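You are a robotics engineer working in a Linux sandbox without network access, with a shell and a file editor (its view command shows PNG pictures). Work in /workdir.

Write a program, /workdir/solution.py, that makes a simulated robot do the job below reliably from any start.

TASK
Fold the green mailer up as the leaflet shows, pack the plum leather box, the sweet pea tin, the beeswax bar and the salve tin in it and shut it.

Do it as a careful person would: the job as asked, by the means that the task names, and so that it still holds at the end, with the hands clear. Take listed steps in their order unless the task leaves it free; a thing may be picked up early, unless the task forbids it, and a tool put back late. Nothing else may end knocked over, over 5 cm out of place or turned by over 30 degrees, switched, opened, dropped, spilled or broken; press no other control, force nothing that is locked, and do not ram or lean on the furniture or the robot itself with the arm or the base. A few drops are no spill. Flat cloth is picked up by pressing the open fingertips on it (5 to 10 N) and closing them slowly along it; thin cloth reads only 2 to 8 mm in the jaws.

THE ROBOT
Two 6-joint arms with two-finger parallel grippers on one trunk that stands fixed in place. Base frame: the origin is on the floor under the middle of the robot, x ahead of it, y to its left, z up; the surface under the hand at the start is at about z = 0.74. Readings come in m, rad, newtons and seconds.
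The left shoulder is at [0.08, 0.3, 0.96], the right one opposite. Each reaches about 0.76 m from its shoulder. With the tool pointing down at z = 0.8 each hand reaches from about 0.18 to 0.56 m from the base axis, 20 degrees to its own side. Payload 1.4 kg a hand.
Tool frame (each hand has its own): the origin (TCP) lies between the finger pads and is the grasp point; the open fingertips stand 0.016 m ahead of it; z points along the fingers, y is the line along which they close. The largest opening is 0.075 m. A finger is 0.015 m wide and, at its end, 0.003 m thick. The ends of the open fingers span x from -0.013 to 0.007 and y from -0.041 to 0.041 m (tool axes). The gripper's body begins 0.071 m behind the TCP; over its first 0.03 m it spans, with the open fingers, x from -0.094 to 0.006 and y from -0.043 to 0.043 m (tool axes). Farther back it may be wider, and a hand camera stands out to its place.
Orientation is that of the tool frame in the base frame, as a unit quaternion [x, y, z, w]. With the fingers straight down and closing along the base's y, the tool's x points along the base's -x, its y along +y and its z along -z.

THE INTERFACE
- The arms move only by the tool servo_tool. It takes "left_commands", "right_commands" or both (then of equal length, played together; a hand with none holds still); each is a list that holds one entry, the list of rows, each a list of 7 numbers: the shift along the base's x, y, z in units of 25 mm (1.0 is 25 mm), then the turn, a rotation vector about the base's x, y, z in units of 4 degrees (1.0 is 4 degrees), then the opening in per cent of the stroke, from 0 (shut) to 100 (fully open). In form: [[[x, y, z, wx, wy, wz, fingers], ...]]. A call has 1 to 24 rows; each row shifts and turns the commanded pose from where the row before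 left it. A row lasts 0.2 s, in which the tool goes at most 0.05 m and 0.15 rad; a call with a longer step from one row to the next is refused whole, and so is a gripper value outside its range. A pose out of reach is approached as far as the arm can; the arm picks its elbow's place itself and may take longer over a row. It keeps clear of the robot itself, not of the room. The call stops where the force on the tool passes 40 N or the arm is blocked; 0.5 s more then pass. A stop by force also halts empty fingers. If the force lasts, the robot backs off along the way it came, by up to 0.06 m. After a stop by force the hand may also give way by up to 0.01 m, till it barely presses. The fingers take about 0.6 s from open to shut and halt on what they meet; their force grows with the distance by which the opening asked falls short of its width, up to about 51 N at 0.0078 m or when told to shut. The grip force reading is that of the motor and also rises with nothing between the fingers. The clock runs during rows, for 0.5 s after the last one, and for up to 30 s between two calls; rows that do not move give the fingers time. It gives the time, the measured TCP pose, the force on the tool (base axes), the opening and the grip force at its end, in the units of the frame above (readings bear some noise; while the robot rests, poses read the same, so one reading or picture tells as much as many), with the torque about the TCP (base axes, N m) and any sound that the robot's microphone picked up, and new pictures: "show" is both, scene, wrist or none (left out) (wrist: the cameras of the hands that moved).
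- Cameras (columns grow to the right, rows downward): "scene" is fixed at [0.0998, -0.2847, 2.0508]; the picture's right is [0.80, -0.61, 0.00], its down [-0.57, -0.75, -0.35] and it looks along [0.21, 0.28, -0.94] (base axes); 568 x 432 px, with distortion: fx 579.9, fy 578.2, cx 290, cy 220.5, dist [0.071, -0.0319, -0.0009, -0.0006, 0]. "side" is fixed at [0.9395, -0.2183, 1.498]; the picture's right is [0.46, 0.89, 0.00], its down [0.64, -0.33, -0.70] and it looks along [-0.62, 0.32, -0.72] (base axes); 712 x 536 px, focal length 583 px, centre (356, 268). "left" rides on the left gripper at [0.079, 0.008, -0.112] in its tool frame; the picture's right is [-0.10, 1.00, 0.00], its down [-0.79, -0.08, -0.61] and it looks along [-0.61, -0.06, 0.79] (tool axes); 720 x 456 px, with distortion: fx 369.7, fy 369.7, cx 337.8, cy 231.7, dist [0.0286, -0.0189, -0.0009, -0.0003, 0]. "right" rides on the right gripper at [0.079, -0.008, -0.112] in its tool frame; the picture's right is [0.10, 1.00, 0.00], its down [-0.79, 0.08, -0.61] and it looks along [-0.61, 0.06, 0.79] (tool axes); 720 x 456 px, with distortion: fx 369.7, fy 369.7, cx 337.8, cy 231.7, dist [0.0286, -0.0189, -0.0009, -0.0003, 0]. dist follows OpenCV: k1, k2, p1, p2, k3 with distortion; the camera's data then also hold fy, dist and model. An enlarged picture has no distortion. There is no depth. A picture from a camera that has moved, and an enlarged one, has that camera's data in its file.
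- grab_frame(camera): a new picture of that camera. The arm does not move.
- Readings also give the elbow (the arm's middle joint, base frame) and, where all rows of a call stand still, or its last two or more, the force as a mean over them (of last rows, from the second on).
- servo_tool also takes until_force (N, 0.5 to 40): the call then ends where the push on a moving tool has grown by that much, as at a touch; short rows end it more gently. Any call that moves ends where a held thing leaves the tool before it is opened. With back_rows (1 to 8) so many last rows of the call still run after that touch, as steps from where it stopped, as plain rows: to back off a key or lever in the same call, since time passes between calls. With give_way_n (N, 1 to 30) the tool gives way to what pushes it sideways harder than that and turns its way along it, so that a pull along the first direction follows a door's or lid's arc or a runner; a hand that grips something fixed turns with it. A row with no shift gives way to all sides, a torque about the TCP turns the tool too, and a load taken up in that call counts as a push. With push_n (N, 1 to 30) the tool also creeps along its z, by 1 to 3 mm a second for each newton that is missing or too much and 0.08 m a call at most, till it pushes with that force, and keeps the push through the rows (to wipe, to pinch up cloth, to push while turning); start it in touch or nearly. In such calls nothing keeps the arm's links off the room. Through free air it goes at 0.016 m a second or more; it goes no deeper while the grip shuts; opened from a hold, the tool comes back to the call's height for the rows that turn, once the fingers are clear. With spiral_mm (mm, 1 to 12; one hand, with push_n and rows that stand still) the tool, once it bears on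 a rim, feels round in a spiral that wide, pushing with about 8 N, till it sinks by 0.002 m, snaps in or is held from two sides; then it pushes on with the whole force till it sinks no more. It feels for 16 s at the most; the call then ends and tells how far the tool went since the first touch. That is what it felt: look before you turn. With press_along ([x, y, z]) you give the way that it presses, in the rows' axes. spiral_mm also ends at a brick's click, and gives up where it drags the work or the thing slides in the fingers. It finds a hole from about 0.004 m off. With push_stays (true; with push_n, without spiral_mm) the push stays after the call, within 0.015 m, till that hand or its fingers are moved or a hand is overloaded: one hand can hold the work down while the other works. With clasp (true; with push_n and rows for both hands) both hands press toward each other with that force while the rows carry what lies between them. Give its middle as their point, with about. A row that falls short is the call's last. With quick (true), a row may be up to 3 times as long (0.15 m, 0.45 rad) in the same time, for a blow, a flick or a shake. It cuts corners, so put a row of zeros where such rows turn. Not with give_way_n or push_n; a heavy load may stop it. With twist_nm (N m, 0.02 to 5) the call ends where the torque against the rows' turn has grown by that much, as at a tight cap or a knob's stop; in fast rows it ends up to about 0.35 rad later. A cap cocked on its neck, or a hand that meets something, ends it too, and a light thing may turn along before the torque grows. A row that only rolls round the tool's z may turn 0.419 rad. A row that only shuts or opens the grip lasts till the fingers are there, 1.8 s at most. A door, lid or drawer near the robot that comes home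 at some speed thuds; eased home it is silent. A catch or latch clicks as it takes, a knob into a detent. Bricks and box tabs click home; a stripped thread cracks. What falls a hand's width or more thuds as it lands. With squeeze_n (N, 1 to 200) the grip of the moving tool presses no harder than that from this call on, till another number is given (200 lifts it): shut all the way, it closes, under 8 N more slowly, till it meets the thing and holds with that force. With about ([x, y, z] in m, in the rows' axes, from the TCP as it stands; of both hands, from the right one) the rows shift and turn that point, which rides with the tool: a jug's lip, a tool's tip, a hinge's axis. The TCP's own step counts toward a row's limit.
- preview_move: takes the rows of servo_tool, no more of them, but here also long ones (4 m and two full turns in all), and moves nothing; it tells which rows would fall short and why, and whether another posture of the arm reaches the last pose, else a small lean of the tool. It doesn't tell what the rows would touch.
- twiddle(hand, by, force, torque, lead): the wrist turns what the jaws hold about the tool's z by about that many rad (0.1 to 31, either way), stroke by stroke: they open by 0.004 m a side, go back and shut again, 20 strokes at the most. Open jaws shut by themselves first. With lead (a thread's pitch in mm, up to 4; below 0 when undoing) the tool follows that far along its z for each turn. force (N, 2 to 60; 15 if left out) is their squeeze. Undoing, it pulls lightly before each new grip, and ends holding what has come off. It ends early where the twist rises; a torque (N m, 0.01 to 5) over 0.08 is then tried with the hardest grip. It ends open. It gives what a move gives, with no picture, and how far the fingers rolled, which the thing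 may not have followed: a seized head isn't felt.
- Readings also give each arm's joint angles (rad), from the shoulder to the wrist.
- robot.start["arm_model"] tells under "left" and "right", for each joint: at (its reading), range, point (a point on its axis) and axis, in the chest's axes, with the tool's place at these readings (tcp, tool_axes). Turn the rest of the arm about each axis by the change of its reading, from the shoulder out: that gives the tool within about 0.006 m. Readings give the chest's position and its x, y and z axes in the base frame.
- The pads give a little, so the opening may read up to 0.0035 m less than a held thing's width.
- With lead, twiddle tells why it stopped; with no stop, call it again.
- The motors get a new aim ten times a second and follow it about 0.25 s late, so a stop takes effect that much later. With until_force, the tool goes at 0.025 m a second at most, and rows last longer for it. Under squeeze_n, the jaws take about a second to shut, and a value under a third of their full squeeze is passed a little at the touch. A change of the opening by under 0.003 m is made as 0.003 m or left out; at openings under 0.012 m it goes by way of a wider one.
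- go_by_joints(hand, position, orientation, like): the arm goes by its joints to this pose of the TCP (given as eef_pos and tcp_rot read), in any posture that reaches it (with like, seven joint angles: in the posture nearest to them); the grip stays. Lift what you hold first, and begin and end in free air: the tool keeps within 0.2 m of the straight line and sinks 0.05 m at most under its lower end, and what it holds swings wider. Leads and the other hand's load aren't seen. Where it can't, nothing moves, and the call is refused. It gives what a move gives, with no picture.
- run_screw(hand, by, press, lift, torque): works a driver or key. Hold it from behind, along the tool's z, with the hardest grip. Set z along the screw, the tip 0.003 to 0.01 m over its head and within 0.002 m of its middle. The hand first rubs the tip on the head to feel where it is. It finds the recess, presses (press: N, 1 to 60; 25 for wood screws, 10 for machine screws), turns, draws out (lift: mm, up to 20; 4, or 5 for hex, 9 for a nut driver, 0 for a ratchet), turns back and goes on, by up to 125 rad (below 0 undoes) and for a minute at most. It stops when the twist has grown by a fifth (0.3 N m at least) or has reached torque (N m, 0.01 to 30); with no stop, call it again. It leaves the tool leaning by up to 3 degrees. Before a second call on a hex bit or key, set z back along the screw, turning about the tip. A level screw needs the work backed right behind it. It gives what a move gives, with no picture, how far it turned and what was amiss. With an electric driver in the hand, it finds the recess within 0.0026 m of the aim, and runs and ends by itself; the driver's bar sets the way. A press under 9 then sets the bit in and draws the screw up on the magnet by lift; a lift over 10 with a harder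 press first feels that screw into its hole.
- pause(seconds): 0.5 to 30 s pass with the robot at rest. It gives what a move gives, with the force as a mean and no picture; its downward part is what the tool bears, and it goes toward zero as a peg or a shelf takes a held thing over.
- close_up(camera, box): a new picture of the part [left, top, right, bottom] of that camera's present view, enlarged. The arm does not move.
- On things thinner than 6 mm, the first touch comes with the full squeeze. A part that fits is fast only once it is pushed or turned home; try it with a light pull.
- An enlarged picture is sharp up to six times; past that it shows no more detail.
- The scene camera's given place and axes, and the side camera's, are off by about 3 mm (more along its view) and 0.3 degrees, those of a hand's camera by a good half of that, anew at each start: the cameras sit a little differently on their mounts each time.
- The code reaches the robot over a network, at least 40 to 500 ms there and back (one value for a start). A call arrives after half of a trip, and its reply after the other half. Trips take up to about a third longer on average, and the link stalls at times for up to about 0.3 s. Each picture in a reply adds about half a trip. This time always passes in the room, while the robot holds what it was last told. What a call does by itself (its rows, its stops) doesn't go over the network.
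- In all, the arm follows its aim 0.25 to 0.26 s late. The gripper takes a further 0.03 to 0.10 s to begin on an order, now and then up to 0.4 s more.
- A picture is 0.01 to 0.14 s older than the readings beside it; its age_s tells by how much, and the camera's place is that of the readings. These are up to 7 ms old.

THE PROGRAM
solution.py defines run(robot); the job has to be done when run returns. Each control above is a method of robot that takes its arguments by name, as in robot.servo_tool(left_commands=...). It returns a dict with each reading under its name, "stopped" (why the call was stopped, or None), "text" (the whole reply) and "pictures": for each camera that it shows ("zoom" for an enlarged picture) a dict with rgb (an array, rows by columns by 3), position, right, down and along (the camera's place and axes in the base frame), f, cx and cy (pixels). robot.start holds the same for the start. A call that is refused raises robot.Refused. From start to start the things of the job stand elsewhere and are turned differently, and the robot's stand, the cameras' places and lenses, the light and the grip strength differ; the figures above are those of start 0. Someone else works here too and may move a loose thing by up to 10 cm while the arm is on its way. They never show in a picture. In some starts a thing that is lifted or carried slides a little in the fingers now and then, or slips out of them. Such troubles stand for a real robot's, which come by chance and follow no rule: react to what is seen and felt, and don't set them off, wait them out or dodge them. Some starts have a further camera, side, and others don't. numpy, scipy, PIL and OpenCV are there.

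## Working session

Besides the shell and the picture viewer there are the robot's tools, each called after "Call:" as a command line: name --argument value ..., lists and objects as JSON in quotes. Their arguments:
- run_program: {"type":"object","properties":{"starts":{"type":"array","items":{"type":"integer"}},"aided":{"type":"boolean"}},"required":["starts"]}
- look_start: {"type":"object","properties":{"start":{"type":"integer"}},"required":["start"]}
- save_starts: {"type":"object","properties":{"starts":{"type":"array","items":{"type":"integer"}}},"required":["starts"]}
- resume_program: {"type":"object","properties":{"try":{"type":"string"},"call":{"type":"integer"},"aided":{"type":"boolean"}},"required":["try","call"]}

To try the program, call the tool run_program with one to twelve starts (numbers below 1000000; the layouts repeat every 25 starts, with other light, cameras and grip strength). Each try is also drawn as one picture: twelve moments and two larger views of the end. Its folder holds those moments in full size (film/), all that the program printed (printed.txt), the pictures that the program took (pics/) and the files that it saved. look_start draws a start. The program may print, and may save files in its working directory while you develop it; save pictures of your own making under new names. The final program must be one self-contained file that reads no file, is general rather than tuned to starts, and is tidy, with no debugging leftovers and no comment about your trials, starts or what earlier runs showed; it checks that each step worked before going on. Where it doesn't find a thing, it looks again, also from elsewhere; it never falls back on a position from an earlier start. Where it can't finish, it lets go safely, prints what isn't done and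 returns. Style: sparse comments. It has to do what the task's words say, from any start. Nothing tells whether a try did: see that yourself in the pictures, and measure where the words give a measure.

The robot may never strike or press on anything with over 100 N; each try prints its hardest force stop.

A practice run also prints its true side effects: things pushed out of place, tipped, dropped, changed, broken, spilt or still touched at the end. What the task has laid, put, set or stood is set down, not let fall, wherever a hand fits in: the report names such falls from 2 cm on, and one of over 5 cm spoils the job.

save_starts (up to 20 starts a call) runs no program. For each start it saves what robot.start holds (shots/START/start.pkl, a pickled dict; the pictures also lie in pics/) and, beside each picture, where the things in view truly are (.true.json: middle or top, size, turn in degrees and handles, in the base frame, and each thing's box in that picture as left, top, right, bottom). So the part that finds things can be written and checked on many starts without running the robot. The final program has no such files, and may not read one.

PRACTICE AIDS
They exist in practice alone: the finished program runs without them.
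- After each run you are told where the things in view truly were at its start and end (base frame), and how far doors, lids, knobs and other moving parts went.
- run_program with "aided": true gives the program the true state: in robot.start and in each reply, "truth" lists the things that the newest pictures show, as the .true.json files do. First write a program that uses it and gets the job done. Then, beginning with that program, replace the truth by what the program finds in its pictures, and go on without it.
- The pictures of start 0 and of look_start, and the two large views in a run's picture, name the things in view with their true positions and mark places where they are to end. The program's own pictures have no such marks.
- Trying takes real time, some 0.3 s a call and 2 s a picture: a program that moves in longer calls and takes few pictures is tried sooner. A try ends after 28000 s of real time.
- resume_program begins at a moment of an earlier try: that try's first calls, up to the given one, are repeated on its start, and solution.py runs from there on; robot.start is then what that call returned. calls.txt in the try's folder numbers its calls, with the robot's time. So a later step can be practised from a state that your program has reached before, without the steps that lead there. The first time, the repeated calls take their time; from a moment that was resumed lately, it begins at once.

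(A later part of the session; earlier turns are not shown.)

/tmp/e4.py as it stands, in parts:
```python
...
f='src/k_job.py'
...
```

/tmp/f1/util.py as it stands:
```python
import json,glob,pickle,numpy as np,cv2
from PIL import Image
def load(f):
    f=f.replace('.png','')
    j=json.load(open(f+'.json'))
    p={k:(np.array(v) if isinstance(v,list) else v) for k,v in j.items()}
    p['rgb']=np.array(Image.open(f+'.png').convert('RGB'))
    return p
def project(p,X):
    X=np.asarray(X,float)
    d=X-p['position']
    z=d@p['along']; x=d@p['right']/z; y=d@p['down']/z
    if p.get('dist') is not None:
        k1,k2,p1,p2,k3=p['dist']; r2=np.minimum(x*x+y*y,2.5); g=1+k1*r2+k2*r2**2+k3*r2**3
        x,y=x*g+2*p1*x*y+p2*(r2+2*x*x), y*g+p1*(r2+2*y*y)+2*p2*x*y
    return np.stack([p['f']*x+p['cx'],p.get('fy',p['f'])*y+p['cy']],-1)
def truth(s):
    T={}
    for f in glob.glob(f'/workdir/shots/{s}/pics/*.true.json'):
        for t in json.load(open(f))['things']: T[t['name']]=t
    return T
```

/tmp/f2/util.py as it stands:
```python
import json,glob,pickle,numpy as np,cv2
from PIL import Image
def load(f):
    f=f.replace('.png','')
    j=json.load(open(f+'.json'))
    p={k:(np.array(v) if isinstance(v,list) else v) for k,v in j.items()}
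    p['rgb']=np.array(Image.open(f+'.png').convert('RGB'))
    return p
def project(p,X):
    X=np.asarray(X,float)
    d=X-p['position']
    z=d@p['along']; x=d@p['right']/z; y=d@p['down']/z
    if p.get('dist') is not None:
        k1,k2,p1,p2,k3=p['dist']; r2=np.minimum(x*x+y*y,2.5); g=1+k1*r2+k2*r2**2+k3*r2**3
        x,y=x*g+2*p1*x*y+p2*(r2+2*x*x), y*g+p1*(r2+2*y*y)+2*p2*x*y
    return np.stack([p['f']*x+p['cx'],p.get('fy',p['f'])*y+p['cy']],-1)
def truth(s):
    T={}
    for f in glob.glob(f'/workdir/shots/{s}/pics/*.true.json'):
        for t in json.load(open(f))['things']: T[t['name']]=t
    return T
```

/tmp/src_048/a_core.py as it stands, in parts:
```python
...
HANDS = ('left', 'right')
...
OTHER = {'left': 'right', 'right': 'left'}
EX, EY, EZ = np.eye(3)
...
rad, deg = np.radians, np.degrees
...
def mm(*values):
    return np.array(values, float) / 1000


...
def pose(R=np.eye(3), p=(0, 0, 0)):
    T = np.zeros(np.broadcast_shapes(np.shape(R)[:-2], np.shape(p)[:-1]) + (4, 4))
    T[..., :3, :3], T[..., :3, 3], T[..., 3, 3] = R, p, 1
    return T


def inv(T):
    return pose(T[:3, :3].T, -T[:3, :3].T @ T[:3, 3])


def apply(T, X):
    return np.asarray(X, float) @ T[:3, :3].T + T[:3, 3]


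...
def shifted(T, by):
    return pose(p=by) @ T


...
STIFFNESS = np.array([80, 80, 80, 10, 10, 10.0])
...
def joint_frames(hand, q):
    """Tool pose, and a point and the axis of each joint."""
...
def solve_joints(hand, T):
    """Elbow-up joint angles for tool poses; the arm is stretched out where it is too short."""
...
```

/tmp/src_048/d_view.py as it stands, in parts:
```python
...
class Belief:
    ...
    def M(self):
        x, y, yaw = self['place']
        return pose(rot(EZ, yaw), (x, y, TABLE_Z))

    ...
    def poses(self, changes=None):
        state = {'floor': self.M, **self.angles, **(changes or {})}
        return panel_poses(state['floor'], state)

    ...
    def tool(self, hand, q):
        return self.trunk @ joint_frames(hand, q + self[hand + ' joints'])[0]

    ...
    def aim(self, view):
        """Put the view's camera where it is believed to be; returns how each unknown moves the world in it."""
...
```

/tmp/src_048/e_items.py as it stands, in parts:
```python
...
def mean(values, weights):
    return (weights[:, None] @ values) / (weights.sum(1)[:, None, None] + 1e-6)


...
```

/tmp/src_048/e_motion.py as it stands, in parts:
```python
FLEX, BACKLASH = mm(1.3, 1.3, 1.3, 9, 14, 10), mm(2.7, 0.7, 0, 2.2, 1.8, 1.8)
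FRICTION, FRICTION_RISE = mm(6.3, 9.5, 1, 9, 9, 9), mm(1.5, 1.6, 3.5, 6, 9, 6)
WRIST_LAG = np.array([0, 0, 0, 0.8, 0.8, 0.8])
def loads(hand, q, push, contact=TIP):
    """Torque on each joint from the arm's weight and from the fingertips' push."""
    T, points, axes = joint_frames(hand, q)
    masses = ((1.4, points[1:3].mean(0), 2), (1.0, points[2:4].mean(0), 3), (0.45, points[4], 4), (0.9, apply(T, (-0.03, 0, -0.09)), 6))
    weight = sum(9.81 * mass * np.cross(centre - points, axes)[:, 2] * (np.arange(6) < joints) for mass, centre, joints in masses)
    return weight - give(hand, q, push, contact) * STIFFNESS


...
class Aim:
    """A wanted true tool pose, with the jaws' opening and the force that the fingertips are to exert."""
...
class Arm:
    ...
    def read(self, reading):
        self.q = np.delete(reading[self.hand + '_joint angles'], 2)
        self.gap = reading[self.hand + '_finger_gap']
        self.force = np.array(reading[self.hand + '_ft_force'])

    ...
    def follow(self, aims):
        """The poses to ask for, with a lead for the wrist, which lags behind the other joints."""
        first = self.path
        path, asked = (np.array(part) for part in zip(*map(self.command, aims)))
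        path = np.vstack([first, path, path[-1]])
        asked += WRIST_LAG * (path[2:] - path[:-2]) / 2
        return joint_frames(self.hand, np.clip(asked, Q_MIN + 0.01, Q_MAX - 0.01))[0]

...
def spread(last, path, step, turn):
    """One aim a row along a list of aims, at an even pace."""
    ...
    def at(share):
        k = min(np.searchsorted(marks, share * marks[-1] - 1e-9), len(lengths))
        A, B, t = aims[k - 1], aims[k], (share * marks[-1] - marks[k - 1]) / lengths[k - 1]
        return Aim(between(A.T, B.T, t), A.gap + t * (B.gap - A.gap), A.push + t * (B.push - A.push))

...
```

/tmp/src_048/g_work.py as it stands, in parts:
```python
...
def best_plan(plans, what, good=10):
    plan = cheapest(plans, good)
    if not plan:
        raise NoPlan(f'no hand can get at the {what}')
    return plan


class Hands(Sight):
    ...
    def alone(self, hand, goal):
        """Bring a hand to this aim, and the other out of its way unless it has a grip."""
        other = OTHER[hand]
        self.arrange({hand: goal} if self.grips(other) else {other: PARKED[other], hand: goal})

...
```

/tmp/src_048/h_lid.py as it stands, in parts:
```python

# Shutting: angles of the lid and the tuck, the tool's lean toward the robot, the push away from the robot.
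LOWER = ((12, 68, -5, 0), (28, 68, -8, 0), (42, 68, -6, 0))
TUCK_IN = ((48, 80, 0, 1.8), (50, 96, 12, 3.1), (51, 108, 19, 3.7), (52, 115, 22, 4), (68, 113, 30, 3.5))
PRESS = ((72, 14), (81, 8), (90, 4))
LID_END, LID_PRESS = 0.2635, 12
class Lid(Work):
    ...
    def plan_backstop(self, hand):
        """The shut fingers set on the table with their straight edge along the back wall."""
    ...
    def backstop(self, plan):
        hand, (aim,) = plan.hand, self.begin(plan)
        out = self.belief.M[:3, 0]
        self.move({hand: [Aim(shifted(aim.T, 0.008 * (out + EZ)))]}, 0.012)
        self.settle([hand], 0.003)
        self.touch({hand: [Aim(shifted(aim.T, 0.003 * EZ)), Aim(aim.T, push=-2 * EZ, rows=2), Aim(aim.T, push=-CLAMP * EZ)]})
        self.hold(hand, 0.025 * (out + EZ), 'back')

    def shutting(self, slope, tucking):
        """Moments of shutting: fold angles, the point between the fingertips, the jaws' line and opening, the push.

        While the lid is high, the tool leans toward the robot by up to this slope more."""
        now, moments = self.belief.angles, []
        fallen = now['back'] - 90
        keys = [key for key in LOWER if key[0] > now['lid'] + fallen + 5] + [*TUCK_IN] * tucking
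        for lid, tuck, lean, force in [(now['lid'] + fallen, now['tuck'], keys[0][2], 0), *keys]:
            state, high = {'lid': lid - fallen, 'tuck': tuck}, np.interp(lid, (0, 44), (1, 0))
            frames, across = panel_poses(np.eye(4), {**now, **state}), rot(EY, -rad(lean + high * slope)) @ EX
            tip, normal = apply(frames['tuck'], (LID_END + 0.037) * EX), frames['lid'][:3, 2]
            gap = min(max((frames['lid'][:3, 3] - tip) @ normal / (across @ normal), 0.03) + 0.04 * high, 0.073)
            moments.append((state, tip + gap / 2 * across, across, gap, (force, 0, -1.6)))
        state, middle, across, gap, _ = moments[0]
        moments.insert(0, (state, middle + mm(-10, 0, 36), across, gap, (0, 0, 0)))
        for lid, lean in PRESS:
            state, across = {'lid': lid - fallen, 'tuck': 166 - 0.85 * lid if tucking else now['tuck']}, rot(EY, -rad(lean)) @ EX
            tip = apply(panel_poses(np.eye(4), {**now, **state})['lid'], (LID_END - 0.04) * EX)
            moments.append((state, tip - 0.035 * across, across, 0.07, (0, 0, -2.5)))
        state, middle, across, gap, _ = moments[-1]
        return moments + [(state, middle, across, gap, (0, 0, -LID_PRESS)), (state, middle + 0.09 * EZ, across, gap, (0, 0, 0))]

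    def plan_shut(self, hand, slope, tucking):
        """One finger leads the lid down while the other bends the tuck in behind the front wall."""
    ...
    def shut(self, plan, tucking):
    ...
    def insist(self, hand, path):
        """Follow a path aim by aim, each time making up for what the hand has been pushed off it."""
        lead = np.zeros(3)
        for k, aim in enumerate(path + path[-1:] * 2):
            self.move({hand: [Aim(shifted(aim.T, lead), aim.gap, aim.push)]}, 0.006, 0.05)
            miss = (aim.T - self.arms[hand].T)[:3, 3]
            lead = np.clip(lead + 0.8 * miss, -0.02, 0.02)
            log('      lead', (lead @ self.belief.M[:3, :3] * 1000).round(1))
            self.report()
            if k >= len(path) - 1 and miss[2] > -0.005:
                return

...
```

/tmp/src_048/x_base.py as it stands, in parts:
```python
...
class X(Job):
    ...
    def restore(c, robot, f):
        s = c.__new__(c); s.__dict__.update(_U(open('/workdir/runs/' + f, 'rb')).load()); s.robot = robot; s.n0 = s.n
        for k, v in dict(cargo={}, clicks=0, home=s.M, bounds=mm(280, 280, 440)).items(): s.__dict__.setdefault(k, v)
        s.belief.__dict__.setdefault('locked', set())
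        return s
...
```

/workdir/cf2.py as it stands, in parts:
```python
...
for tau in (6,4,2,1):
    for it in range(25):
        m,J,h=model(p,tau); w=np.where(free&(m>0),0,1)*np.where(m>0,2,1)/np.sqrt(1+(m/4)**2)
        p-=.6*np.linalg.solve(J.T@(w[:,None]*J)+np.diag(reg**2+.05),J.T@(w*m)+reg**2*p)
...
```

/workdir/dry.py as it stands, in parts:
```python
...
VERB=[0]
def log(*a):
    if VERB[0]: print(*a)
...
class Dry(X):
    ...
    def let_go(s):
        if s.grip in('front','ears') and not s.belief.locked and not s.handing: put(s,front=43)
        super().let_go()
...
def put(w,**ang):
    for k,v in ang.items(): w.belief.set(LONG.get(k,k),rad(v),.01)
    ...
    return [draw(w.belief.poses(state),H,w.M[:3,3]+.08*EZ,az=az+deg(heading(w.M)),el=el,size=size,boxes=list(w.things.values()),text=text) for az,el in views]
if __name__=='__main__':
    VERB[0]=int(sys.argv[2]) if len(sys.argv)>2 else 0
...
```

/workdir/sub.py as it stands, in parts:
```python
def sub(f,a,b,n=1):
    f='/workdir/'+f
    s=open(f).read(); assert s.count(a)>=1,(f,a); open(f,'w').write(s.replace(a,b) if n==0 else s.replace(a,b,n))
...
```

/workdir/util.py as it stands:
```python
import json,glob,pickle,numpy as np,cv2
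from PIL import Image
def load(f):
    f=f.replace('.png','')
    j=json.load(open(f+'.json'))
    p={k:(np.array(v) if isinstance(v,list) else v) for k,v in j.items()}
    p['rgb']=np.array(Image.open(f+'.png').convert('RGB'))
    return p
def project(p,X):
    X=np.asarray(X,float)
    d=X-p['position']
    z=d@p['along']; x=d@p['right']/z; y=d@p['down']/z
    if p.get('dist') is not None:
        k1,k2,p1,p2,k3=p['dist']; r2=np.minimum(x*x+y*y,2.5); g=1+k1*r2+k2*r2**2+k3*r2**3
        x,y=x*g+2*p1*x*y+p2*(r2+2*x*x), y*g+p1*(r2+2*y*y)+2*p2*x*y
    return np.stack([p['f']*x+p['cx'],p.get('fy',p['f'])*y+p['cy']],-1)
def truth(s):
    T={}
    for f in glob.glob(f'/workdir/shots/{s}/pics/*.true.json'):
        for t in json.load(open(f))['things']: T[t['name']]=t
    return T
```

```bash
cd /workdir; cat > lidsim.py <<'EOF'
exec(open('/workdir/dry.py').read().replace("__name__=='__main__'","0"))
import cmath, math
def dot(a,b): return a.real*b.real+a.imag*b.imag
class World:
    def __init__(s,w,hand,rng,lid,tuck,mu=None):
        s.hand=hand; s.x=np.r_[w.arms[hand].path,rad(lid),rad(tuck)]
        s.M=w.belief.M@pose(p=rng.normal(0,1,3)*mm(2.5,0,1.5)); s.belief=w.belief
        s.mu=mu or rng.uniform(.35,1.0); s.mc=rng.uniform(.3,.5); s.k=rng.uniform(.85,1.3); s.ff=rng.uniform(.6,1.4,6)
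        s.top=np.array([lid/.58+12 if lid>3 else 12,tuck/.58+12]); s.qc=s.x[:6].copy(); s.gap=.07; s.maxT=0
        s.off=inv(s.M)
    def crease(s,i,a):
        a=deg(a); top=max(s.top[i],a); rest=.58*(top-12); y=s.k*(.195,.184)[i]*(.75+top/400)*.87
        return y*(a-rest)/(top-rest), (y/(top-rest)*57.3 if a<s.top[i] else .02)
    def solve(s,qc,gap):
        x0=s.x.copy(); x=s.x; hand=s.hand
        T,points,axes=joint_frames(hand,x[:6]); Tt=s.off@s.belief.tool(hand,x[:6]); B=Tt@inv(T)
        points=apply(B,points); axes=axes@B[:3,:3].T
        fr=np.r_[(FRICTION+FRICTION_RISE*np.abs(loads(hand,x[:6],np.zeros(3))))*STIFFNESS*s.ff,.022*s.k,.022*s.k]
        low=.006*np.sign(-Tt[2,0])*min(abs(Tt[2,0])/.1,1)
        F=[]
        for j in (1,-1):
            ends=[]
            for z in (.0145,-.05):
                P=apply(Tt,(low,j*(gap/2+.0015),z)); J=np.cross(axes,P-points); J=J[:,0]+1j*J[:,2]
                ends.append((complex(P[0],P[2]),np.r_[J,0,0]))
            F.append(ends)
        Z=np.zeros(8,complex); wall=[(complex(-.0665,.0677),Z),(complex(-.0665,0),Z)]
        d=s.last*.7 if hasattr(s,'last') else np.zeros(8)
        for it in range(14):
            x=x0+d; L,A=x[6],x[6]+x[7]; H=complex(.0665,.0691)
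            E=H+.1293j*cmath.exp(1j*L); P=E+.0601j*cmath.exp(1j*A)
            JE=Z.copy(); JE[6]=1j*(E-H); JP=Z.copy(); JP[6]=1j*(P-H); JP[7]=1j*(P-E)
            lid,tuck=[(H,Z),(E,JE)],[(E,JE),(P,JP)]
            fs=[[(p+J@d,J) for p,J in f] for f in F]
            K=np.zeros((8,8)); g=np.zeros(8)
            g[:6]=STIFFNESS*(qc-x[:6]); K[range(6),range(6)]=STIFFNESS
            for i in (0,1):
                t,k=s.crease(i,x[6+i]); g[6+i]-=t; K[6+i,6+i]+=k
            g[6]+=.018*math.sin(L)
            c=fr/(np.abs(d)+2e-5); g-=c*d; K[range(8),range(8)]+=c
            s.con=[]
            tests=[(f[0],seg,s.mu,n) for f in fs for seg,n in((lid,'lid'),(tuck,'tuck'))]+[(v,f,s.mu,n) for f in fs for v,n in((lid[1],'corner'),(tuck[1],'tip'))]
            tests+=[(tuck[1],wall,s.mc,'wall'),(wall[0],tuck,s.mc,'rim')]
            for (p,Jp),((a,Ja),(b,Jb)),mu,name in tests:
                t=min(max(dot(p-a,b-a)/abs(b-a)**2,0),1); v=p-(a+t*(b-a)); pen=.0029-abs(v)
                if pen>-.0003:
                    n=v/abs(v); J=(Jp-Ja-t*(Jb-Ja))/n; Jn,Jt=J.real,J.imag
                    N=max(pen,0)*8000; ct=mu*N/(abs(Jt@d)+1e-5)
                    g+=N*Jn-ct*(Jt@d)*Jt; K+=(8000 if pen>0 else 800)*np.outer(Jn,Jn)+ct*np.outer(Jt,Jt)
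                    if N>.1: s.con.append(f'{name}{t*abs(b-a)*1000:.0f}:{N:.1f}')
            if x[6]>rad(90): g[6]-=50*(x[6]-rad(90)); K[6,6]+=50
            e=np.linalg.solve(K,g); big=np.abs(e).max(); d=d+e*min(1,.004/big) if big else d
            if big<4e-5: break
        s.x=x0+d; s.last=d; s.top=np.maximum(s.top,deg(s.x[6:])); s.P=P
    def run(s,poses,gaps):
        for T,gap in zip([*poses,*[poses[-1]]*2],[*gaps,*[gaps[-1]]*2]):
            qc=solve_joints(s.hand,T); n=max(3,int(np.abs(qc-s.qc).max()/.004))
            for k in range(1,n+1): s.solve(s.qc+(qc-s.qc)*k/n,s.gap+(gap-s.gap)*k/n)
            s.qc,s.gap=qc,gap
FLEX=FLEX*0; BACKLASH=BACKLASH*0; WRIST_LAG=WRIST_LAG*0
class Sim(Dry):
    world=None
    def move(s,paths,step=.025,turn=.11,rest=0,**k):
        if not s.world: return super().move(paths,step,turn,rest,**k)
        (h,path),=paths.items(); a=s.arms[h]; l,at=spread(a.aim,path,step,turn); n=int(np.ceil(l))
        aims=[at(min(k/n,1)) for k in range(1,n+rest+2)]; s.t+=.2*len(aims)+.8
        s.world.run(a.follow(aims),[x.gap for x in aims]); a.q=s.world.x[:6].copy(); a.gap=aims[-1].gap
    def report(s):
        W=s.world; a=s.arms[W.hand]
        log('   L,T',deg(W.x[6:]).round(),'e',((a.T-a.aim.T)[:3,3]@s.M[:3,:3]*1000).round(),'tip',np.round(W.P*1000),W.con)
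    def begin(s,plan):
        p=super().begin(plan)
        if s.state: s.world=World(s,plan.hand,s.rng,*s.state); s.move({plan.hand:[Aim(shifted(plan.entry.T,-.002*EZ),plan.entry.gap)]})
        return p
    state=None
import copy
BASE={}
def setup(run,lid,tuck):
    if (run,lid,tuck) not in BASE:
        w=Sim.restore(None,run); w.rng=None; put(w,lid=lid,tuck=tuck); w.let_go()
        w.backstop(best_plan((w.plan_backstop(h) for h in HANDS[::1 if '104' in run else -1]),'b',0))
        BASE[run,lid,tuck]=w
    w=copy.deepcopy(BASE[run,lid,tuck]); return w
def plan_of(w):
    return best_plan((w.plan_shut(OTHER[w.holding],slope,True) for slope in (15,25,35)),'lid',0)
def trials(lid,tuck,n=12,runs=('048_start104/ck_33.pkl','048_start126/ck_33.pkl'),seed=0):
    out=[]
    for run in runs:
        w=setup(run,lid,tuck); plan=plan_of(w); w.alone(plan.hand,plan.entry)
        for k in range(n//len(runs)):
            v=copy.deepcopy(w); v.rng=np.random.default_rng(seed+k+100*len(out)); v.state=(lid,tuck); t=v.t
            try: v.shut(plan,True)
            except Failure as e: log(e)
            W=v.world; out.append((round(deg(W.x[6])),round(W.top[1]),W.P.real>-.066 and W.P.imag<.06,round(W.mu,2),round(v.t-t)))
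    print((lid,tuck),'in',sum(o[2] for o in out),'/',len(out),' '.join(f"{'' if o[2] else '!'}L{o[0]}T{o[1]}" for o in out),'t',np.mean([o[4] for o in out]),flush=True)
EOF
cat > t1.py <<'EOF'
exec(open('/workdir/lidsim.py').read())
VERB[0]=0
import time; c=time.time()
for st in ((46,46),(0,50)):
    setup('048_start104/ck_33.pkl',*st); VERB[0]=1
    trials(*st,1,('048_start104/ck_33.pkl',)); VERB[0]=0; print(time.time()-c)
EOF
python3 t1.py 2>&1 | grep -v "lead\|shut " | cut -c1-170
```

```text
Traceback (most recent call last):
  File "/workdir/t1.py", line 5, in <module>
    setup('048_start104/ck_33.pkl',*st); VERB[0]=1
    ~~~~~^^^^^^^^^^^^^^^^^^^^^^^^^^^^^^
  File "<string>", line 81, in setup
  File "/workdir/src/h_lid.py", line 88, in backstop
    hand, (aim,) = plan.hand, self.begin(plan)
                              ~~~~~~~~~~^^^^^^
  File "<string>", line 72, in begin
  File "/workdir/src/g_work.py", line 220, in begin
    self.alone(plan.hand, plan.entry)
    ~~~~~~~~~~^^^^^^^^^^^^^^^^^^^^^^^
  File "/workdir/src/g_work.py", line 175, in alone
    self.arrange({hand: goal} if self.grips(other) else {other: PARKED[other], hand: goal})
    ~~~~~~~~~~~~^^^^^^^^^^^^^^^^^^^^^^^^^^^^^^^^^^^^^^^^^^^^^^^^^^^^^^^^^^^^^^^^^^^^^^^^^^^
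  File "/workdir/src/g_work.py", line 161, in arrange
    self.arrange({hand: Aim(PARKED[hand].T, 0) if hand in self.cargo else PARKED[hand]
    ~~~~~~~~~~~~^^^^^^^^^^^^^^^^^^^^^^^^^^^^^^^^^^^^^^^^^^^^^^^^^^^^^^^^^^^^^^^^^^^^^^
  File "/workdir/src/g_work.py", line 160, in arrange
    raise Failure('there is no clear way for the hands')
Failure: there is no clear way for the hands
```

```bash
cd /workdir; python3 - <<'EOF'
s=open('lidsim.py').read()
s=s.replace("w.rng=None; put(w,lid=lid,tuck=tuck); w.let_go()","w.rng=None; w.let_go()").replace("        BASE[run,lid,tuck]=w","        put(w,lid=lid+6*(lid>0),tuck=tuck); BASE[run,lid,tuck]=w")
open('lidsim.py','w').write(s)
EOF
python3 t1.py 2>&1 | grep -v "lead\|shut " | cut -c1-170
```

```text
   L,T [60. 46.] e [ 7. -1.  1.] tip (-103+118j) ['tuck6:1.2']
   L,T [64. 46.] e [17.  1.  2.] tip (-106+106j) ['lid115:0.3']
   L,T [66. 46.] e [21.  1.  7.] tip (-107+101j) ['lid117:0.7']
   L,T [69. 46.] e [21.  1.  8.] tip (-109+91j) ['lid117:0.7']
   L,T [84. 46.] e [19. -1. 13.] tip (-108+44j) ['lid121:1.5']
   L,T [87. 46.] e [17.  1. 12.] tip (-107+36j) ['lid121:1.6']
   L,T [87. 46.] e [ 1. -3.  4.] tip (-106+34j) ['lid85:3.5', 'rim8:1.0']
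   L,T [88. 43.] e [ 1. -2.  2.] tip (-108+34j) ['lid85:11.1', 'rim7:6.1']
   L,T [55. 44.] e [ 1. -0. -0.] tip (-98+135j) []
(46, 46) in 0 / 1 !L55T91 t 23.0
4.310560941696167
   L,T [53. 65.] e [-3. -1.  1.] tip (-90+118j) ['tuck27:2.9']
   L,T [58. 73.] e [-7. -2.  2.] tip (-88+98j) ['tuck22:5.1']
   L,T [62. 81.] e [-17.  -3.  -2.] tip (-84+81j) ['tuck20:7.7']
   L,T [64. 90.] e [-26.  -2.  -5.] tip (-76+72j) ['tuck18:10.7']
   L,T [79. 83.] e [-31.  -6. -10.] tip (-79+37j) ['tuck19:10.8', 'rim27:3.8']
   L,T [86. 55.] e [ 3. -3.  5.] tip (-100+30j) ['lid84:3.5', 'rim10:0.7']
   L,T [88. 47.] e [ 3. -3.  3.] tip (-106+32j) ['lid83:11.0', 'rim7:5.9']
   L,T [52. 48.] e [ 1. -0. -0.] tip (-95+138j) []
(0, 50) in 0 / 1 !L52T98 t 25.0
8.940693616867065
```

```bash
cd /workdir; cat > t1.py <<'EOF'
exec(open('/workdir/lidsim.py').read())
TUCK_IN = ((48, 80, 0, 2.5), (50, 96, 12, 4.2), (51, 108, 19, 5), (52, 115, 22, 5.3), (68, 113, 30, 4.8))
W0=World.__init__
for st in ((0,50),(45,59)):
  for mu in (.3,.6,1.0):
    def init(s,*a):
        W0(s,*a); s.mu=mu; s.M=s.belief.M@pose(p=mm(-2.4,0,0)); s.off=inv(s.M); s.k=1.15
    World.__init__=init
    setup('048_start126/ck_33.pkl',*st); VERB[0]=1; print(st,mu)
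    trials(*st,1,('048_start126/ck_33.pkl',)); VERB[0]=0
EOF
python3 t1.py 2>&1 | grep -v "lead\|shut " | grep -v "L,T \[8[0-9]" | cut -c1-170
```

```text
(0, 50) 0.3
   L,T [53. 67.] e [-3. -1.  1.] tip (-89+116j) ['tuck24:3.5']
   L,T [58. 76.] e [-7. -0.  2.] tip (-87+95j) ['tuck19:6.1']
   L,T [63. 84.] e [-18.  -1.  -2.] tip (-82+78j) ['tuck16:9.0']
   L,T [64. 92.] e [-28.  -3.  -5.] tip (-74+70j) ['tuck15:12.4']
   L,T [52. 48.] e [ 1.  1. -0.] tip (-95+136j) []
(0, 50) in 0 / 1 !L52T98 t 25.0
(0, 50) 0.6
   L,T [54. 66.] e [-2. -1.  1.] tip (-90+116j) ['tuck23:3.4']
   L,T [58. 75.] e [-7. -0.  1.] tip (-87+95j) ['tuck19:6.0']
   L,T [63. 84.] e [-18.  -1.  -2.] tip (-82+78j) ['tuck16:9.0']
   L,T [64. 92.] e [-28.  -3.  -5.] tip (-74+70j) ['tuck15:12.4']
   L,T [53. 48.] e [ 1.  0. -0.] tip (-95+137j) []
(0, 50) in 0 / 1 !L53T98 t 25.0
(0, 50) 1.0
   L,T [54. 65.] e [-2. -1.  1.] tip (-91+116j) ['tuck22:3.3']
   L,T [59. 75.] e [-7. -0.  1.] tip (-87+95j) ['tuck19:6.0']
   L,T [63. 83.] e [-18.  -1.  -2.] tip (-82+78j) ['tuck16:9.0']
   L,T [64. 92.] e [-28.  -3.  -5.] tip (-74+70j) ['tuck15:12.4']
   L,T [53. 47.] e [ 1.  0. -0.] tip (-95+137j) []
(0, 50) in 0 / 1 !L53T98 t 25.0
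(45, 59) 0.3
   L,T [59. 59.] e [7. 2. 1.] tip (-97+108j) ['tuck5:1.8']
   L,T [61. 59.] e [22.  1.  2.] tip (-99+101j) ['lid109:0.3']
   L,T [64. 59.] e [26.  1.  8.] tip (-100+93j) ['lid115:0.6']
   L,T [67. 59.] e [25.  1.  9.] tip (-101+84j) ['lid111:0.6']
   L,T [54. 55.] e [ 1.  0. -0.] tip (-94+126j) []
(45, 59) in 0 / 1 !L54T114 t 23.0
(45, 59) 0.6
   L,T [50. 77.] e [-2. -1.  0.] tip (-80+116j) ['tuck31:2.9']
   L,T [55. 92.] e [-4. -1. -2.] tip (-72+93j) ['tuck27:4.8']
   L,T [ 57. 104.] e [-9. -1. -2.] tip (-62+83j) ['tuck25:6.8']
   L,T [ 58. 112.] e [-14.  -1.  -4.] tip (-54+77j) ['tuck24:8.2']
   L,T [ 75. 112.] e [-17.  -3.  -9.] tip (-51+43j) ['tuck26:7.2']
   L,T [91. 88.] e [ 2. -2. -2.] tip (-64+7j) ['lid81:9.9', 'wall60:1.3']
   L,T [90. 89.] e [ 1.  0. -0.] tip (-64+9j) ['wall58:2.0']
(45, 59) in 1 / 1 L90T114 t 21.0
(45, 59) 1.0
   L,T [47. 82.] e [-2. -1. -0.] tip (-75+119j) ['tuck37:2.8']
   L,T [51. 98.] e [-2. -1. -2.] tip (-65+98j) ['tuck34:4.4']
   L,T [ 53. 109.] e [-4. -1. -1.] tip (-55+90j) ['tuck32:5.8']
   L,T [ 54. 117.] e [-7. -1. -1.] tip (-48+85j) ['tuck31:6.6']
   L,T [ 71. 117.] e [-7. -2. -4.] tip (-47+52j) ['tuck33:5.3']
   L,T [91. 88.] e [ 5. -2. -3.] tip (-64+8j) ['lid78:9.5', 'wall60:1.1']
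   L,T [90. 89.] e [ 1.  0. -0.] tip (-64+9j) ['wall58:1.9']
(45, 59) in 1 / 1 L90T117 t 22.0
```

```bash
cd /workdir; cat > t1.py <<'EOF'
exec(open('/workdir/lidsim.py').read())
W0=World.__init__; S0=World.solve
def solve(s,*a):
    S0(s,*a); s.n=getattr(s,'n',0)+1
    if s.n%12==0 and s.n<200: print(s.n,deg(s.x[6:]).round(),s.con)
World.solve=solve
for st in ((0,50),):
  for mu in (1.0,):
    def init(s,*a):
        W0(s,*a); s.mu=mu; s.M=s.belief.M@pose(p=mm(-2.4,0,0)); s.off=inv(s.M); s.k=1.15
    World.__init__=init
    setup('048_start126/ck_33.pkl',*st); VERB[0]=1; print(st,mu)
    trials(*st,1,('048_start126/ck_33.pkl',)); VERB[0]=0
EOF
python3 t1.py 2>&1 | grep -v "lead\|L,T" | cut -c1-170; F='s/ ?[LR](be|fe|inner|outer|top|wing):[-0-9?()]+//g; s/dM \[[^]]*\] [-0-9.]+//; s/ F\[[^]]*\]//g; s/ ff .*//'; for s in 104 126; do awk '/STEP .* crease the lid/{p=1} /STEP .* shut the lid/{p=0} p' runs/048_start$s/log.txt | sed -E "$F" | grep -E "MID|force|shut"; done; grep -h "LOWER\|TUCK_IN" /tmp/src_043/h_lid.py | head -3; ls /tmp/src_0*  -d
```

```text
(0, 50) 1.0
   shut right 15 0 (-20, 30, 10, -1) [70, 70, 64, 55, 54, 56, 49, 44, 41, 46, 70, 70, 70, 70, 70]
   shut right 25 0 (-20, 20, 10, -1) [71, 71, 64, 54, 53, 56, 49, 44, 41, 46, 70, 70, 70, 70, 70]
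   shut right 35 0 (-20, 10, 10, -1) [73, 73, 65, 53, 53, 56, 49, 44, 41, 46, 70, 70, 70, 70, 70]
12 [ 0. 50.] []
24 [ 0. 50.] []
36 [ 0. 50.] []
48 [ 0. 50.] []
60 [ 0. 50.] []
72 [ 1. 52.] ['tuck31:1.1']
84 [ 5. 56.] ['tuck29:1.6']
96 [15. 59.] ['tuck26:2.0']
108 [16. 59.] ['tuck27:0.9']
120 [21. 59.] ['tuck26:1.6']
132 [27. 59.] ['tuck24:1.3']
144 [33. 59.] ['tuck22:1.0']
156 [41. 59.] ['tuck21:1.1']
168 [47. 59.] ['tuck22:1.1']
180 [50. 59.] ['tuck22:1.8']
192 [52. 59.] ['tuck22:2.3']
(0, 50) in 0 / 1 !L53T98 t 25.0
   shut left 15 7 (0, 30, 10, 1) [71, 71, 64, 55, 54, 70, 70, 70, 70, 70]
   shut left 25 0 (-35, 30, 20, 1) [73, 73, 64, 54, 53, 70, 70, 70, 70, 70]
   shut left 35 0 (-35, 20, 20, 1) [73, 73, 65, 53, 53, 70, 70, 70, 70, 70]
   MID 520 1015s   back:91(88) front:90 lid:86(-0) tuck:54
      force left [ 0.1 -1.1 -3.9]
   MID 523 1019s   back:91(88) front:91(89) lid:87(-0) tuck:46(56)
   MID 525 1023s   back:91(88) front:91(89) lid:54(-0) tuck:48(56)
   shut right 15 1 (-20, 30, 10, -1) [70, 70, 64, 55, 54, 70, 70, 70, 70, 70]
   shut right 25 1 (-20, 20, 10, -1) [70, 70, 64, 54, 53, 70, 70, 70, 70, 70]
   shut right 35 1 (-20, 10, 10, -1) [73, 73, 65, 53, 53, 70, 70, 70, 70, 70]
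   MID 521 820s   back:91(88) front:90 lid:86(0) tuck:51(49)
      force right [-0.1  0.6 -2.6]
   MID 524 823s   back:91(88) front:90 lid:87(0) tuck:44(49)
   MID 526 827s   back:91(88) front:91 lid:53(0) tuck:46(49)
/tmp/src_041
/tmp/src_042
/tmp/src_043
/tmp/src_048
```

```bash
cd /workdir; python3 - <<'EOF'
s=open('lidsim.py').read()
s=s.replace("d=s.last*.7 if hasattr(s,'last') else np.zeros(8)","d=s.last*.8 if hasattr(s,'last') else np.zeros(8); mem=getattr(s,'mem',{}); f0=getattr(s,'f0',np.zeros(8)); kf=fr/.0004")
s=s.replace("for it in range(14):","for it in range(25):\n            new={}")
s=s.replace("c=fr/(np.abs(d)+2e-5); g-=c*d; K[range(8),range(8)]+=c","tr=f0+kf*d; ff=np.clip(tr,-fr,fr); g-=ff; K[range(8),range(8)]+=np.where(tr==ff,kf,kf*fr/np.abs(tr+1e-12)*.5)")
s=s.replace("for (p,Jp),((a,Ja),(b,Jb)),mu,name in tests:","for key,((p,Jp),((a,Ja),(b,Jb)),mu,name) in enumerate(tests):")
s=s.replace("""N=max(pen,0)*8000; ct=mu*N/(abs(Jt@d)+1e-5)
                    g+=N*Jn-ct*(Jt@d)*Jt; K+=(8000 if pen>0 else 800)*np.outer(Jn,Jn)+ct*np.outer(Jt,Jt)""","""N=max(pen,0)*4000; tr=mem.get(key,0)+3000*(Jt@d); ft=min(max(tr,-mu*N),mu*N); new[key]=ft
                    ct=3000 if ft==tr else 3000*abs(ft/tr)
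                    g+=N*Jn-ft*Jt; K+=(4000 if pen>0 else 400)*np.outer(Jn,Jn)+ct*np.outer(Jt,Jt)""")
s=s.replace("if big<4e-5: break","if big<2e-5: break").replace("s.x=x0+d; s.last=d;","s.x=x0+d; s.last=d; s.mem=new; s.f0=ff;").replace("min(1,.004/big)","min(1,.003/big)")
open('lidsim.py','w').write(s)
EOF
python3 t1.py 2>&1 | grep -v "lead\|shut" | cut -c1-170; grep -n "TUCK_IN\|SHUT\b" /tmp/src_043/h_lid.py | head -3
```

```text
(0, 50) 1.0
12 [ 0. 50.] []
24 [ 0. 50.] []
36 [ 0. 50.] []
48 [ 0. 50.] []
60 [ 0. 50.] []
72 [ 1. 53.] ['tuck31:1.1']
84 [ 5. 56.] ['tuck30:1.6']
96 [14. 60.] ['tuck27:2.2']
108 [16. 59.] ['tuck28:0.9']
120 [21. 60.] ['tuck26:1.5']
132 [27. 59.] ['tuck24:1.2']
144 [33. 59.] ['tuck22:1.0']
156 [41. 59.] ['tuck21:1.0']
168 [46. 59.] ['tuck22:1.0']
180 [50. 60.] ['tuck22:1.7']
192 [52. 60.] ['tuck22:2.2']
   L,T [55. 61.] e [-3. -1. -0.] tip (-93+117j) ['tuck22:3.1']
   L,T [60. 69.] e [-9. -1. -0.] tip (-92+96j) ['tuck18:5.3']
   L,T [63. 78.] e [-19.  -2.  -4.] tip (-87+80j) ['tuck16:8.1']
   L,T [64. 87.] e [-30.  -4.  -7.] tip (-79+72j) ['tuck15:11.0']
   L,T [80. 82.] e [-32.  -2. -14.] tip (-79+35j) ['tuck17:11.0', 'rim25:3.7']
   L,T [87. 55.] e [-1.  0.  4.] tip (-100+30j) ['lid85:3.5', 'rim10:0.8']
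   L,T [88. 48.] e [-1. -1.  1.] tip (-105+31j) ['lid85:10.1', 'rim7:4.7']
   L,T [53. 48.] e [ 1.  0. -2.] tip (-96+136j) []
(0, 50) in 0 / 1 !L53T98 t 25.0
4:SHUT = ((12, 68, -5, 0), (28, 68, -8, 0), (42, 68, -6, 0.5), (48, 80, 0, 2.5), (50, 96, 12, 4.2), (51, 108, 19, 5), (52, 115, 22, 5.3), (68, 113, 30, 4.8))
100:        keys = [key for key in SHUT if key[0] > min(now['lid'] + fallen + 5, 47)]
```

```bash
cd /workdir; sed -i 's/if N>.1: s.con.append(f.{name}{t\*abs(b-a)\*1000:.0f}:{N:.1f}.)/if N>.1: s.con.append(f"{name}{t*abs(b-a)*1000:.0f}:{N:.1f}\/{ft:.1f}")/; s/s.mem=new;/s.mem=new; s.it=it; s.g=g; s.tipf=[f[0][0] for f in fs];/' lidsim.py; sed -i 's/print(s.n,deg(s.x\[6:\]).round(),s.con)/print(s.n,deg(s.x[6:]).round(),s.con,s.it,s.g[6:].round(3),[round(abs(p-complex(.0665,.0691))*1000) for p in s.tipf])/; s/s.n%12==0 and s.n<200/s.n%7==0 and 66<s.n<200/' t1.py; python3 t1.py 2>&1 | grep -v "lead\|shut\|L,T" | cut -c1-170
```

```text
(0, 50) 1.0
70 [ 0. 51.] ['tuck31:0.9/-0.7'] 24 [-0.  0.] [153, 181]
77 [ 2. 54.] ['tuck31:1.3/-0.9'] 10 [0. 0.] [151, 176]
84 [ 5. 56.] ['tuck30:1.6/-0.7'] 10 [0. 0.] [150, 169]
91 [10. 59.] ['tuck28:2.0/-0.5'] 10 [0. 0.] [148, 160]
98 [15. 60.] ['tuck27:1.8/0.0'] 0 [0.001 0.   ] [147, 150]
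105 [15. 59.] ['tuck27:0.9/0.9'] 16 [-0.  0.] [147, 149]
112 [17. 60.] ['tuck27:1.5/0.3'] 16 [ 0. -0.] [147, 145]
119 [20. 60.] ['tuck26:1.5/0.3'] 16 [ 0. -0.] [146, 139]
126 [24. 60.] ['tuck25:1.4/0.5'] 14 [ 0. -0.] [145, 132]
133 [28. 59.] ['tuck24:1.2/0.6'] 14 [ 0. -0.] [145, 126]
140 [32. 59.] ['tuck22:1.0/0.8'] 13 [ 0. -0.] [144, 118]
147 [34. 59.] ['tuck22:1.0/0.8'] 17 [ 0. -0.] [144, 116]
154 [39. 59.] ['tuck21:1.0/0.8'] 18 [ 0. -0.] [143, 109]
161 [44. 59.] ['tuck21:0.9/0.9'] 9 [-0.  0.] [143, 103]
168 [46. 59.] ['tuck22:1.0/0.8'] 11 [ 0. -0.] [144, 101]
175 [49. 60.] ['tuck22:1.5/0.5'] 10 [ 0. -0.] [144, 99]
182 [50. 60.] ['tuck22:1.8/0.2'] 19 [-0.  0.] [144, 98]
189 [51. 60.] ['tuck22:2.1/-0.0'] 8 [-0.  0.] [144, 97]
196 [52. 60.] ['tuck22:2.4/-0.3'] 8 [0. 0.] [143, 96]
(0, 50) in 0 / 1 !L53T98 t 25.0
```

```bash
cd /workdir; python3 - <<'EOF'
s=open('lidsim.py').read()
s=s.replace("rad(lid),rad(tuck)]\n","rad(lid),rad(tuck),w.arms[hand].aim.gap]\n").replace("s.gap=.07;","s.gap=s.x[8];")
s=s.replace("P=apply(Tt,(low,j*(gap/2+.0015),z))","P=apply(Tt,(low,j*(x[8]/2+.0015),z))").replace("np.r_[J,0,0]","np.r_[J,0,0,j*complex(Tt[0,1],Tt[2,1])/2]")
s=s.replace(".022*s.k,.022*s.k]",".022*s.k,.022*s.k,.001]").replace("zeros(8","zeros(9").replace("(8,8)","(9,9)").replace("range(8)","range(9)")
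s=s.replace("            for i in (0,1):\n","            g[8]=2e4*(gap-x[8]); K[8,8]=2e4\n            for i in (0,1):\n").replace("deg(s.x[6:])","deg(s.x[6:8])").replace("deg(W.x[6:])","deg(W.x[6:8])")
open('lidsim.py','w').write(s)
EOF
cat > t1.py <<'EOF'
exec(open('/workdir/lidsim.py').read())
W0=World.__init__
NEW=TUCK_IN
OLD=((48, 80, 0, 2.5), (50, 96, 12, 4.2), (51, 108, 19, 5), (52, 115, 22, 5.3), (68, 113, 30, 4.8))
for st,TUCK_IN in (((0,50),OLD),((45,59),OLD),((46,46),NEW)):
  for mu in (.4,.8):
    def init(s,*a):
        W0(s,*a); s.mu=mu; s.M=s.belief.M@pose(p=mm(-2.4,0,0)); s.off=inv(s.M); s.k=1.15
    World.__init__=init
    setup('048_start126/ck_33.pkl',*st); VERB[0]=1; print(st,mu)
    trials(*st,1,('048_start126/ck_33.pkl',)); VERB[0]=0
EOF
python3 t1.py 2>&1 | grep -v "lead\|shut " | grep -v "L,T \[8[0-9]\|L,T \[9" | cut -c1-170
```

```text
(0, 50) 0.4
   L,T [53. 67.] e [-2. -1.  1.] tip (-89+117j) ['tuck24:3.7/-0.8']
   L,T [55. 83.] e [-5. -0.  2.] tip (-80+98j) ['tuck24:6.3/-0.6']
   L,T [58. 97.] e [-11.   0.   0.] tip (-68+84j) ['tuck24:8.4/0.9']
   L,T [ 58. 116.] e [-13.   0.  -1.] tip (-50+79j) ['tuck25:8.5/3.4']
   L,T [ 53. 136.] e [8. 2. 7.] tip (-27+88j) ['tuck60:2.0/0.8', 'lid71:1.5/-0.6', 'tip0:1.8/0.7']
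   L,T [ 54. 134.] e [22.  0. 12.] tip (-29+86j) ['tuck59:1.6/-0.3', 'lid74:3.6/1.4', 'tip0:1.3/-0.2']
   L,T [ 59. 126.] e [25.  1. 15.] tip (-39+75j) ['tuck52:2.8/-1.1', 'lid81:4.5/1.8']
   L,T [52. 64.] e [ 1.  0. -2.] tip (-89+122j) []
(0, 50) in 0 / 1 !L52T136 t 28.0
(0, 50) 0.8
   L,T [53. 68.] e [-2. -1.  1.] tip (-88+117j) ['tuck25:3.7/-0.8']
   L,T [54. 85.] e [-4.  0.  2.] tip (-78+99j) ['tuck26:6.2/-0.4']
   L,T [ 56. 101.] e [-9.  1.  1.] tip (-65+85j) ['tuck26:8.1/1.3']
   L,T [ 56. 118.] e [-10.   1.   1.] tip (-48+81j) ['tuck27:8.2/3.9']
   L,T [ 76. 116.] e [-12.  -3.  -7.] tip (-46+41j) ['tuck27:6.1/3.2']
(0, 50) in 1 / 1 L90T118 t 25.0
(45, 59) 0.4
   L,T [57. 59.] e [4. 1. 2.] tip (-96+112j) ['tuck10:1.9/-0.8']
   L,T [65. 59.] e [-2. -1. -0.] tip (-101+89j) ['lid129:0.8/-0.3', 'tuck2:4.0/-0.4', 'corner0:0.8/-0.3']
   L,T [69. 59.] e [-11.  -1.  -2.] tip (-102+79j) ['lid129:1.9/-0.6', 'tuck2:5.8/0.3', 'corner0:1.9/-0.6']
   L,T [71. 59.] e [-23.  -2.  -7.] tip (-102+72j) ['lid129:2.9/-0.3', 'tuck2:6.7/0.4', 'corner0:2.9/-0.3']
   L,T [54. 55.] e [ 1.  0. -2.] tip (-95+125j) []
(45, 59) in 0 / 1 !L54T114 t 21.0
(45, 59) 0.8
   L,T [48. 79.] e [-3. -1.  0.] tip (-77+120j) ['tuck36:2.6/-1.5']
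   L,T [50. 99.] e [-1. -1. -2.] tip (-64+100j) ['tuck36:4.6/-0.3']
   L,T [ 50. 110.] e [-1. -1. -1.] tip (-53+95j) ['tuck36:5.6/0.6']
   L,T [ 52. 117.] e [-2. -0. -1.] tip (-46+91j) ['tuck36:5.9/1.5']
   L,T [ 69. 116.] e [-3. -2. -4.] tip (-48+55j) ['tuck37:4.5/1.8']
(45, 59) in 1 / 1 L90T117 t 22.0
(46, 46) 0.4
   L,T [59. 46.] e [5. 0. 1.] tip (-103+119j) ['tuck6:1.1/-0.4']
   L,T [63. 46.] e [16.  0.  1.] tip (-106+107j) ['lid114:0.6/-0.2']
   L,T [65. 46.] e [20.  0.  4.] tip (-107+102j) ['lid115:0.7/0.3']
   L,T [68. 46.] e [20.  0.  6.] tip (-108+94j) ['lid115:0.8/0.3']
   L,T [55. 44.] e [ 1.  0. -2.] tip (-99+132j) []
(46, 46) in 0 / 1 !L55T91 t 22.0
(46, 46) 0.8
   L,T [56. 53.] e [-5. -1.  1.] tip (-97+123j) ['tuck22:2.4/-1.8']
   L,T [62. 61.] e [-12.  -3.  -4.] tip (-98+96j) ['tuck18:4.6/-2.6']
   L,T [63. 75.] e [-23.  -3.  -7.] tip (-89+83j) ['tuck18:7.9/-2.6']
   L,T [63. 87.] e [-33.  -5. -10.] tip (-79+76j) ['tuck18:10.4/-1.7']
   L,T [79. 84.] e [-32.  -3. -16.] tip (-79+37j) ['tuck19:10.2/0.4', 'rim27:2.4/1.1']
   L,T [55. 44.] e [ 0.  1. -2.] tip (-99+133j) []
(46, 46) in 0 / 1 !L55T91 t 22.0
```

```bash
cd /workdir; python3 - <<'EOF'
from sub import *
f='src/h_lid.py'
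sub(f,"""# Shutting: angles of the lid and the tuck, the tool's lean toward the robot, the push away from the robot.
LOWER = ((12, 68, -5, 0), (28, 68, -8, 0), (42, 68, -6, 0))
TUCK_IN = ((48, 80, 0, 1.8), (50, 96, 12, 3.1), (51, 108, 19, 3.7), (52, 115, 22, 4), (68, 113, 30, 3.5))
""","""# Shutting: angles of the lid and the tuck, the tool's lean toward the robot, the push away from the robot and down.
LOWER = ((12, 68, -5, 0, 1.6), (28, 68, -8, 0, 1.8), (42, 68, -6, 0.5, 2))
TUCK_IN = ((47, 80, 0, 1.8, 2.4), (50, 95, 12, 3.1, 2.8), (52, 104, 18, 3.4, 3), (54, 110, 22, 3.3, 3.2), (67, 110, 28, 3.2, 3))
ON_TUCK, TIGHTEN, GAIN, LEAD = 0.045, 0, 0.8, 0.02
""")
sub(f,"for lid, tuck, lean, force in [(now['lid'] + fallen, now['tuck'], keys[0][2], 0), *keys]:","for lid, tuck, lean, force, down in [(now['lid'] + fallen, now['tuck'], keys[0][2], 0, 1), *keys]:")
sub(f,"(LID_END + 0.037) * EX","(LID_END + ON_TUCK) * EX")
sub(f,"0.03) + 0.04 * high, 0.073)","0.03) + 0.04 * high - TIGHTEN * (tuck > 90), 0.073)")
sub(f,"(force, 0, -1.6)))","(force, 0, -down)))")
sub(f,"np.clip(lead + 0.8 * miss, -0.02, 0.02)","np.clip(lead + GAIN * miss, -LEAD, LEAD)")
EOF
sed -i 's/rng.uniform(.35,1.0)/rng.uniform(.45,.9)/; s/s.k=rng.uniform(.85,1.3)/s.k=rng.uniform(.9,1.45)/' lidsim.py
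cat > t2.py <<'EOF'
exec(open('/workdir/lidsim.py').read())
for cfg in sys.argv[2:]:
    exec(cfg); print(cfg)
    for st in eval(sys.argv[1]): trials(*st,12)
EOF
(python3 t2.py "[(0,50)]" ON_TUCK=.037 ON_TUCK=.045 ON_TUCK=.052 > o1 2>&1 &  python3 t2.py "[(0,57)]" ON_TUCK=.037 ON_TUCK=.045 ON_TUCK=.052 > o2 2>&1; wait); cat o1 o2
```

```text
ON_TUCK=.037
(0, 50) in 1 / 12 !L52T98 !L52T98 !L53T98 L90T103 !L53T98 !L53T98 !L52T98 !L43T98 !L54T98 !L53T98 !L52T98 !L53T98 t 24.166666666666668
ON_TUCK=.045
(0, 50) in 8 / 12 !L52T98 L90T103 !L53T98 L90T108 L90T103 L90T102 !L52T98 L90T102 L90T104 L90T103 !L52T98 L90T103 t 25.0
ON_TUCK=.052
(0, 50) in 11 / 12 L90T104 L90T106 L90T103 L90T108 L90T104 L90T103 L90T103 L90T103 L90T106 L90T104 !L42T99 L90T103 t 25.25
ON_TUCK=.037
(0, 57) in 6 / 12 !L52T110 L90T110 !L53T110 L90T110 L90T110 !L42T110 !L52T110 !L36T110 L90T110 L90T110 !L52T110 L90T110 t 25.083333333333332
ON_TUCK=.045
(0, 57) in 12 / 12 L90T110 L90T110 L90T110 L90T110 L90T110 L90T110 L90T110 L90T110 L90T110 L90T110 L90T110 L90T110 t 24.166666666666668
ON_TUCK=.052
(0, 57) in 12 / 12 L90T110 L90T110 L90T110 L90T110 L90T110 L90T110 L90T110 L90T110 L90T110 L90T110 L90T110 L90T110 t 25.0
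```

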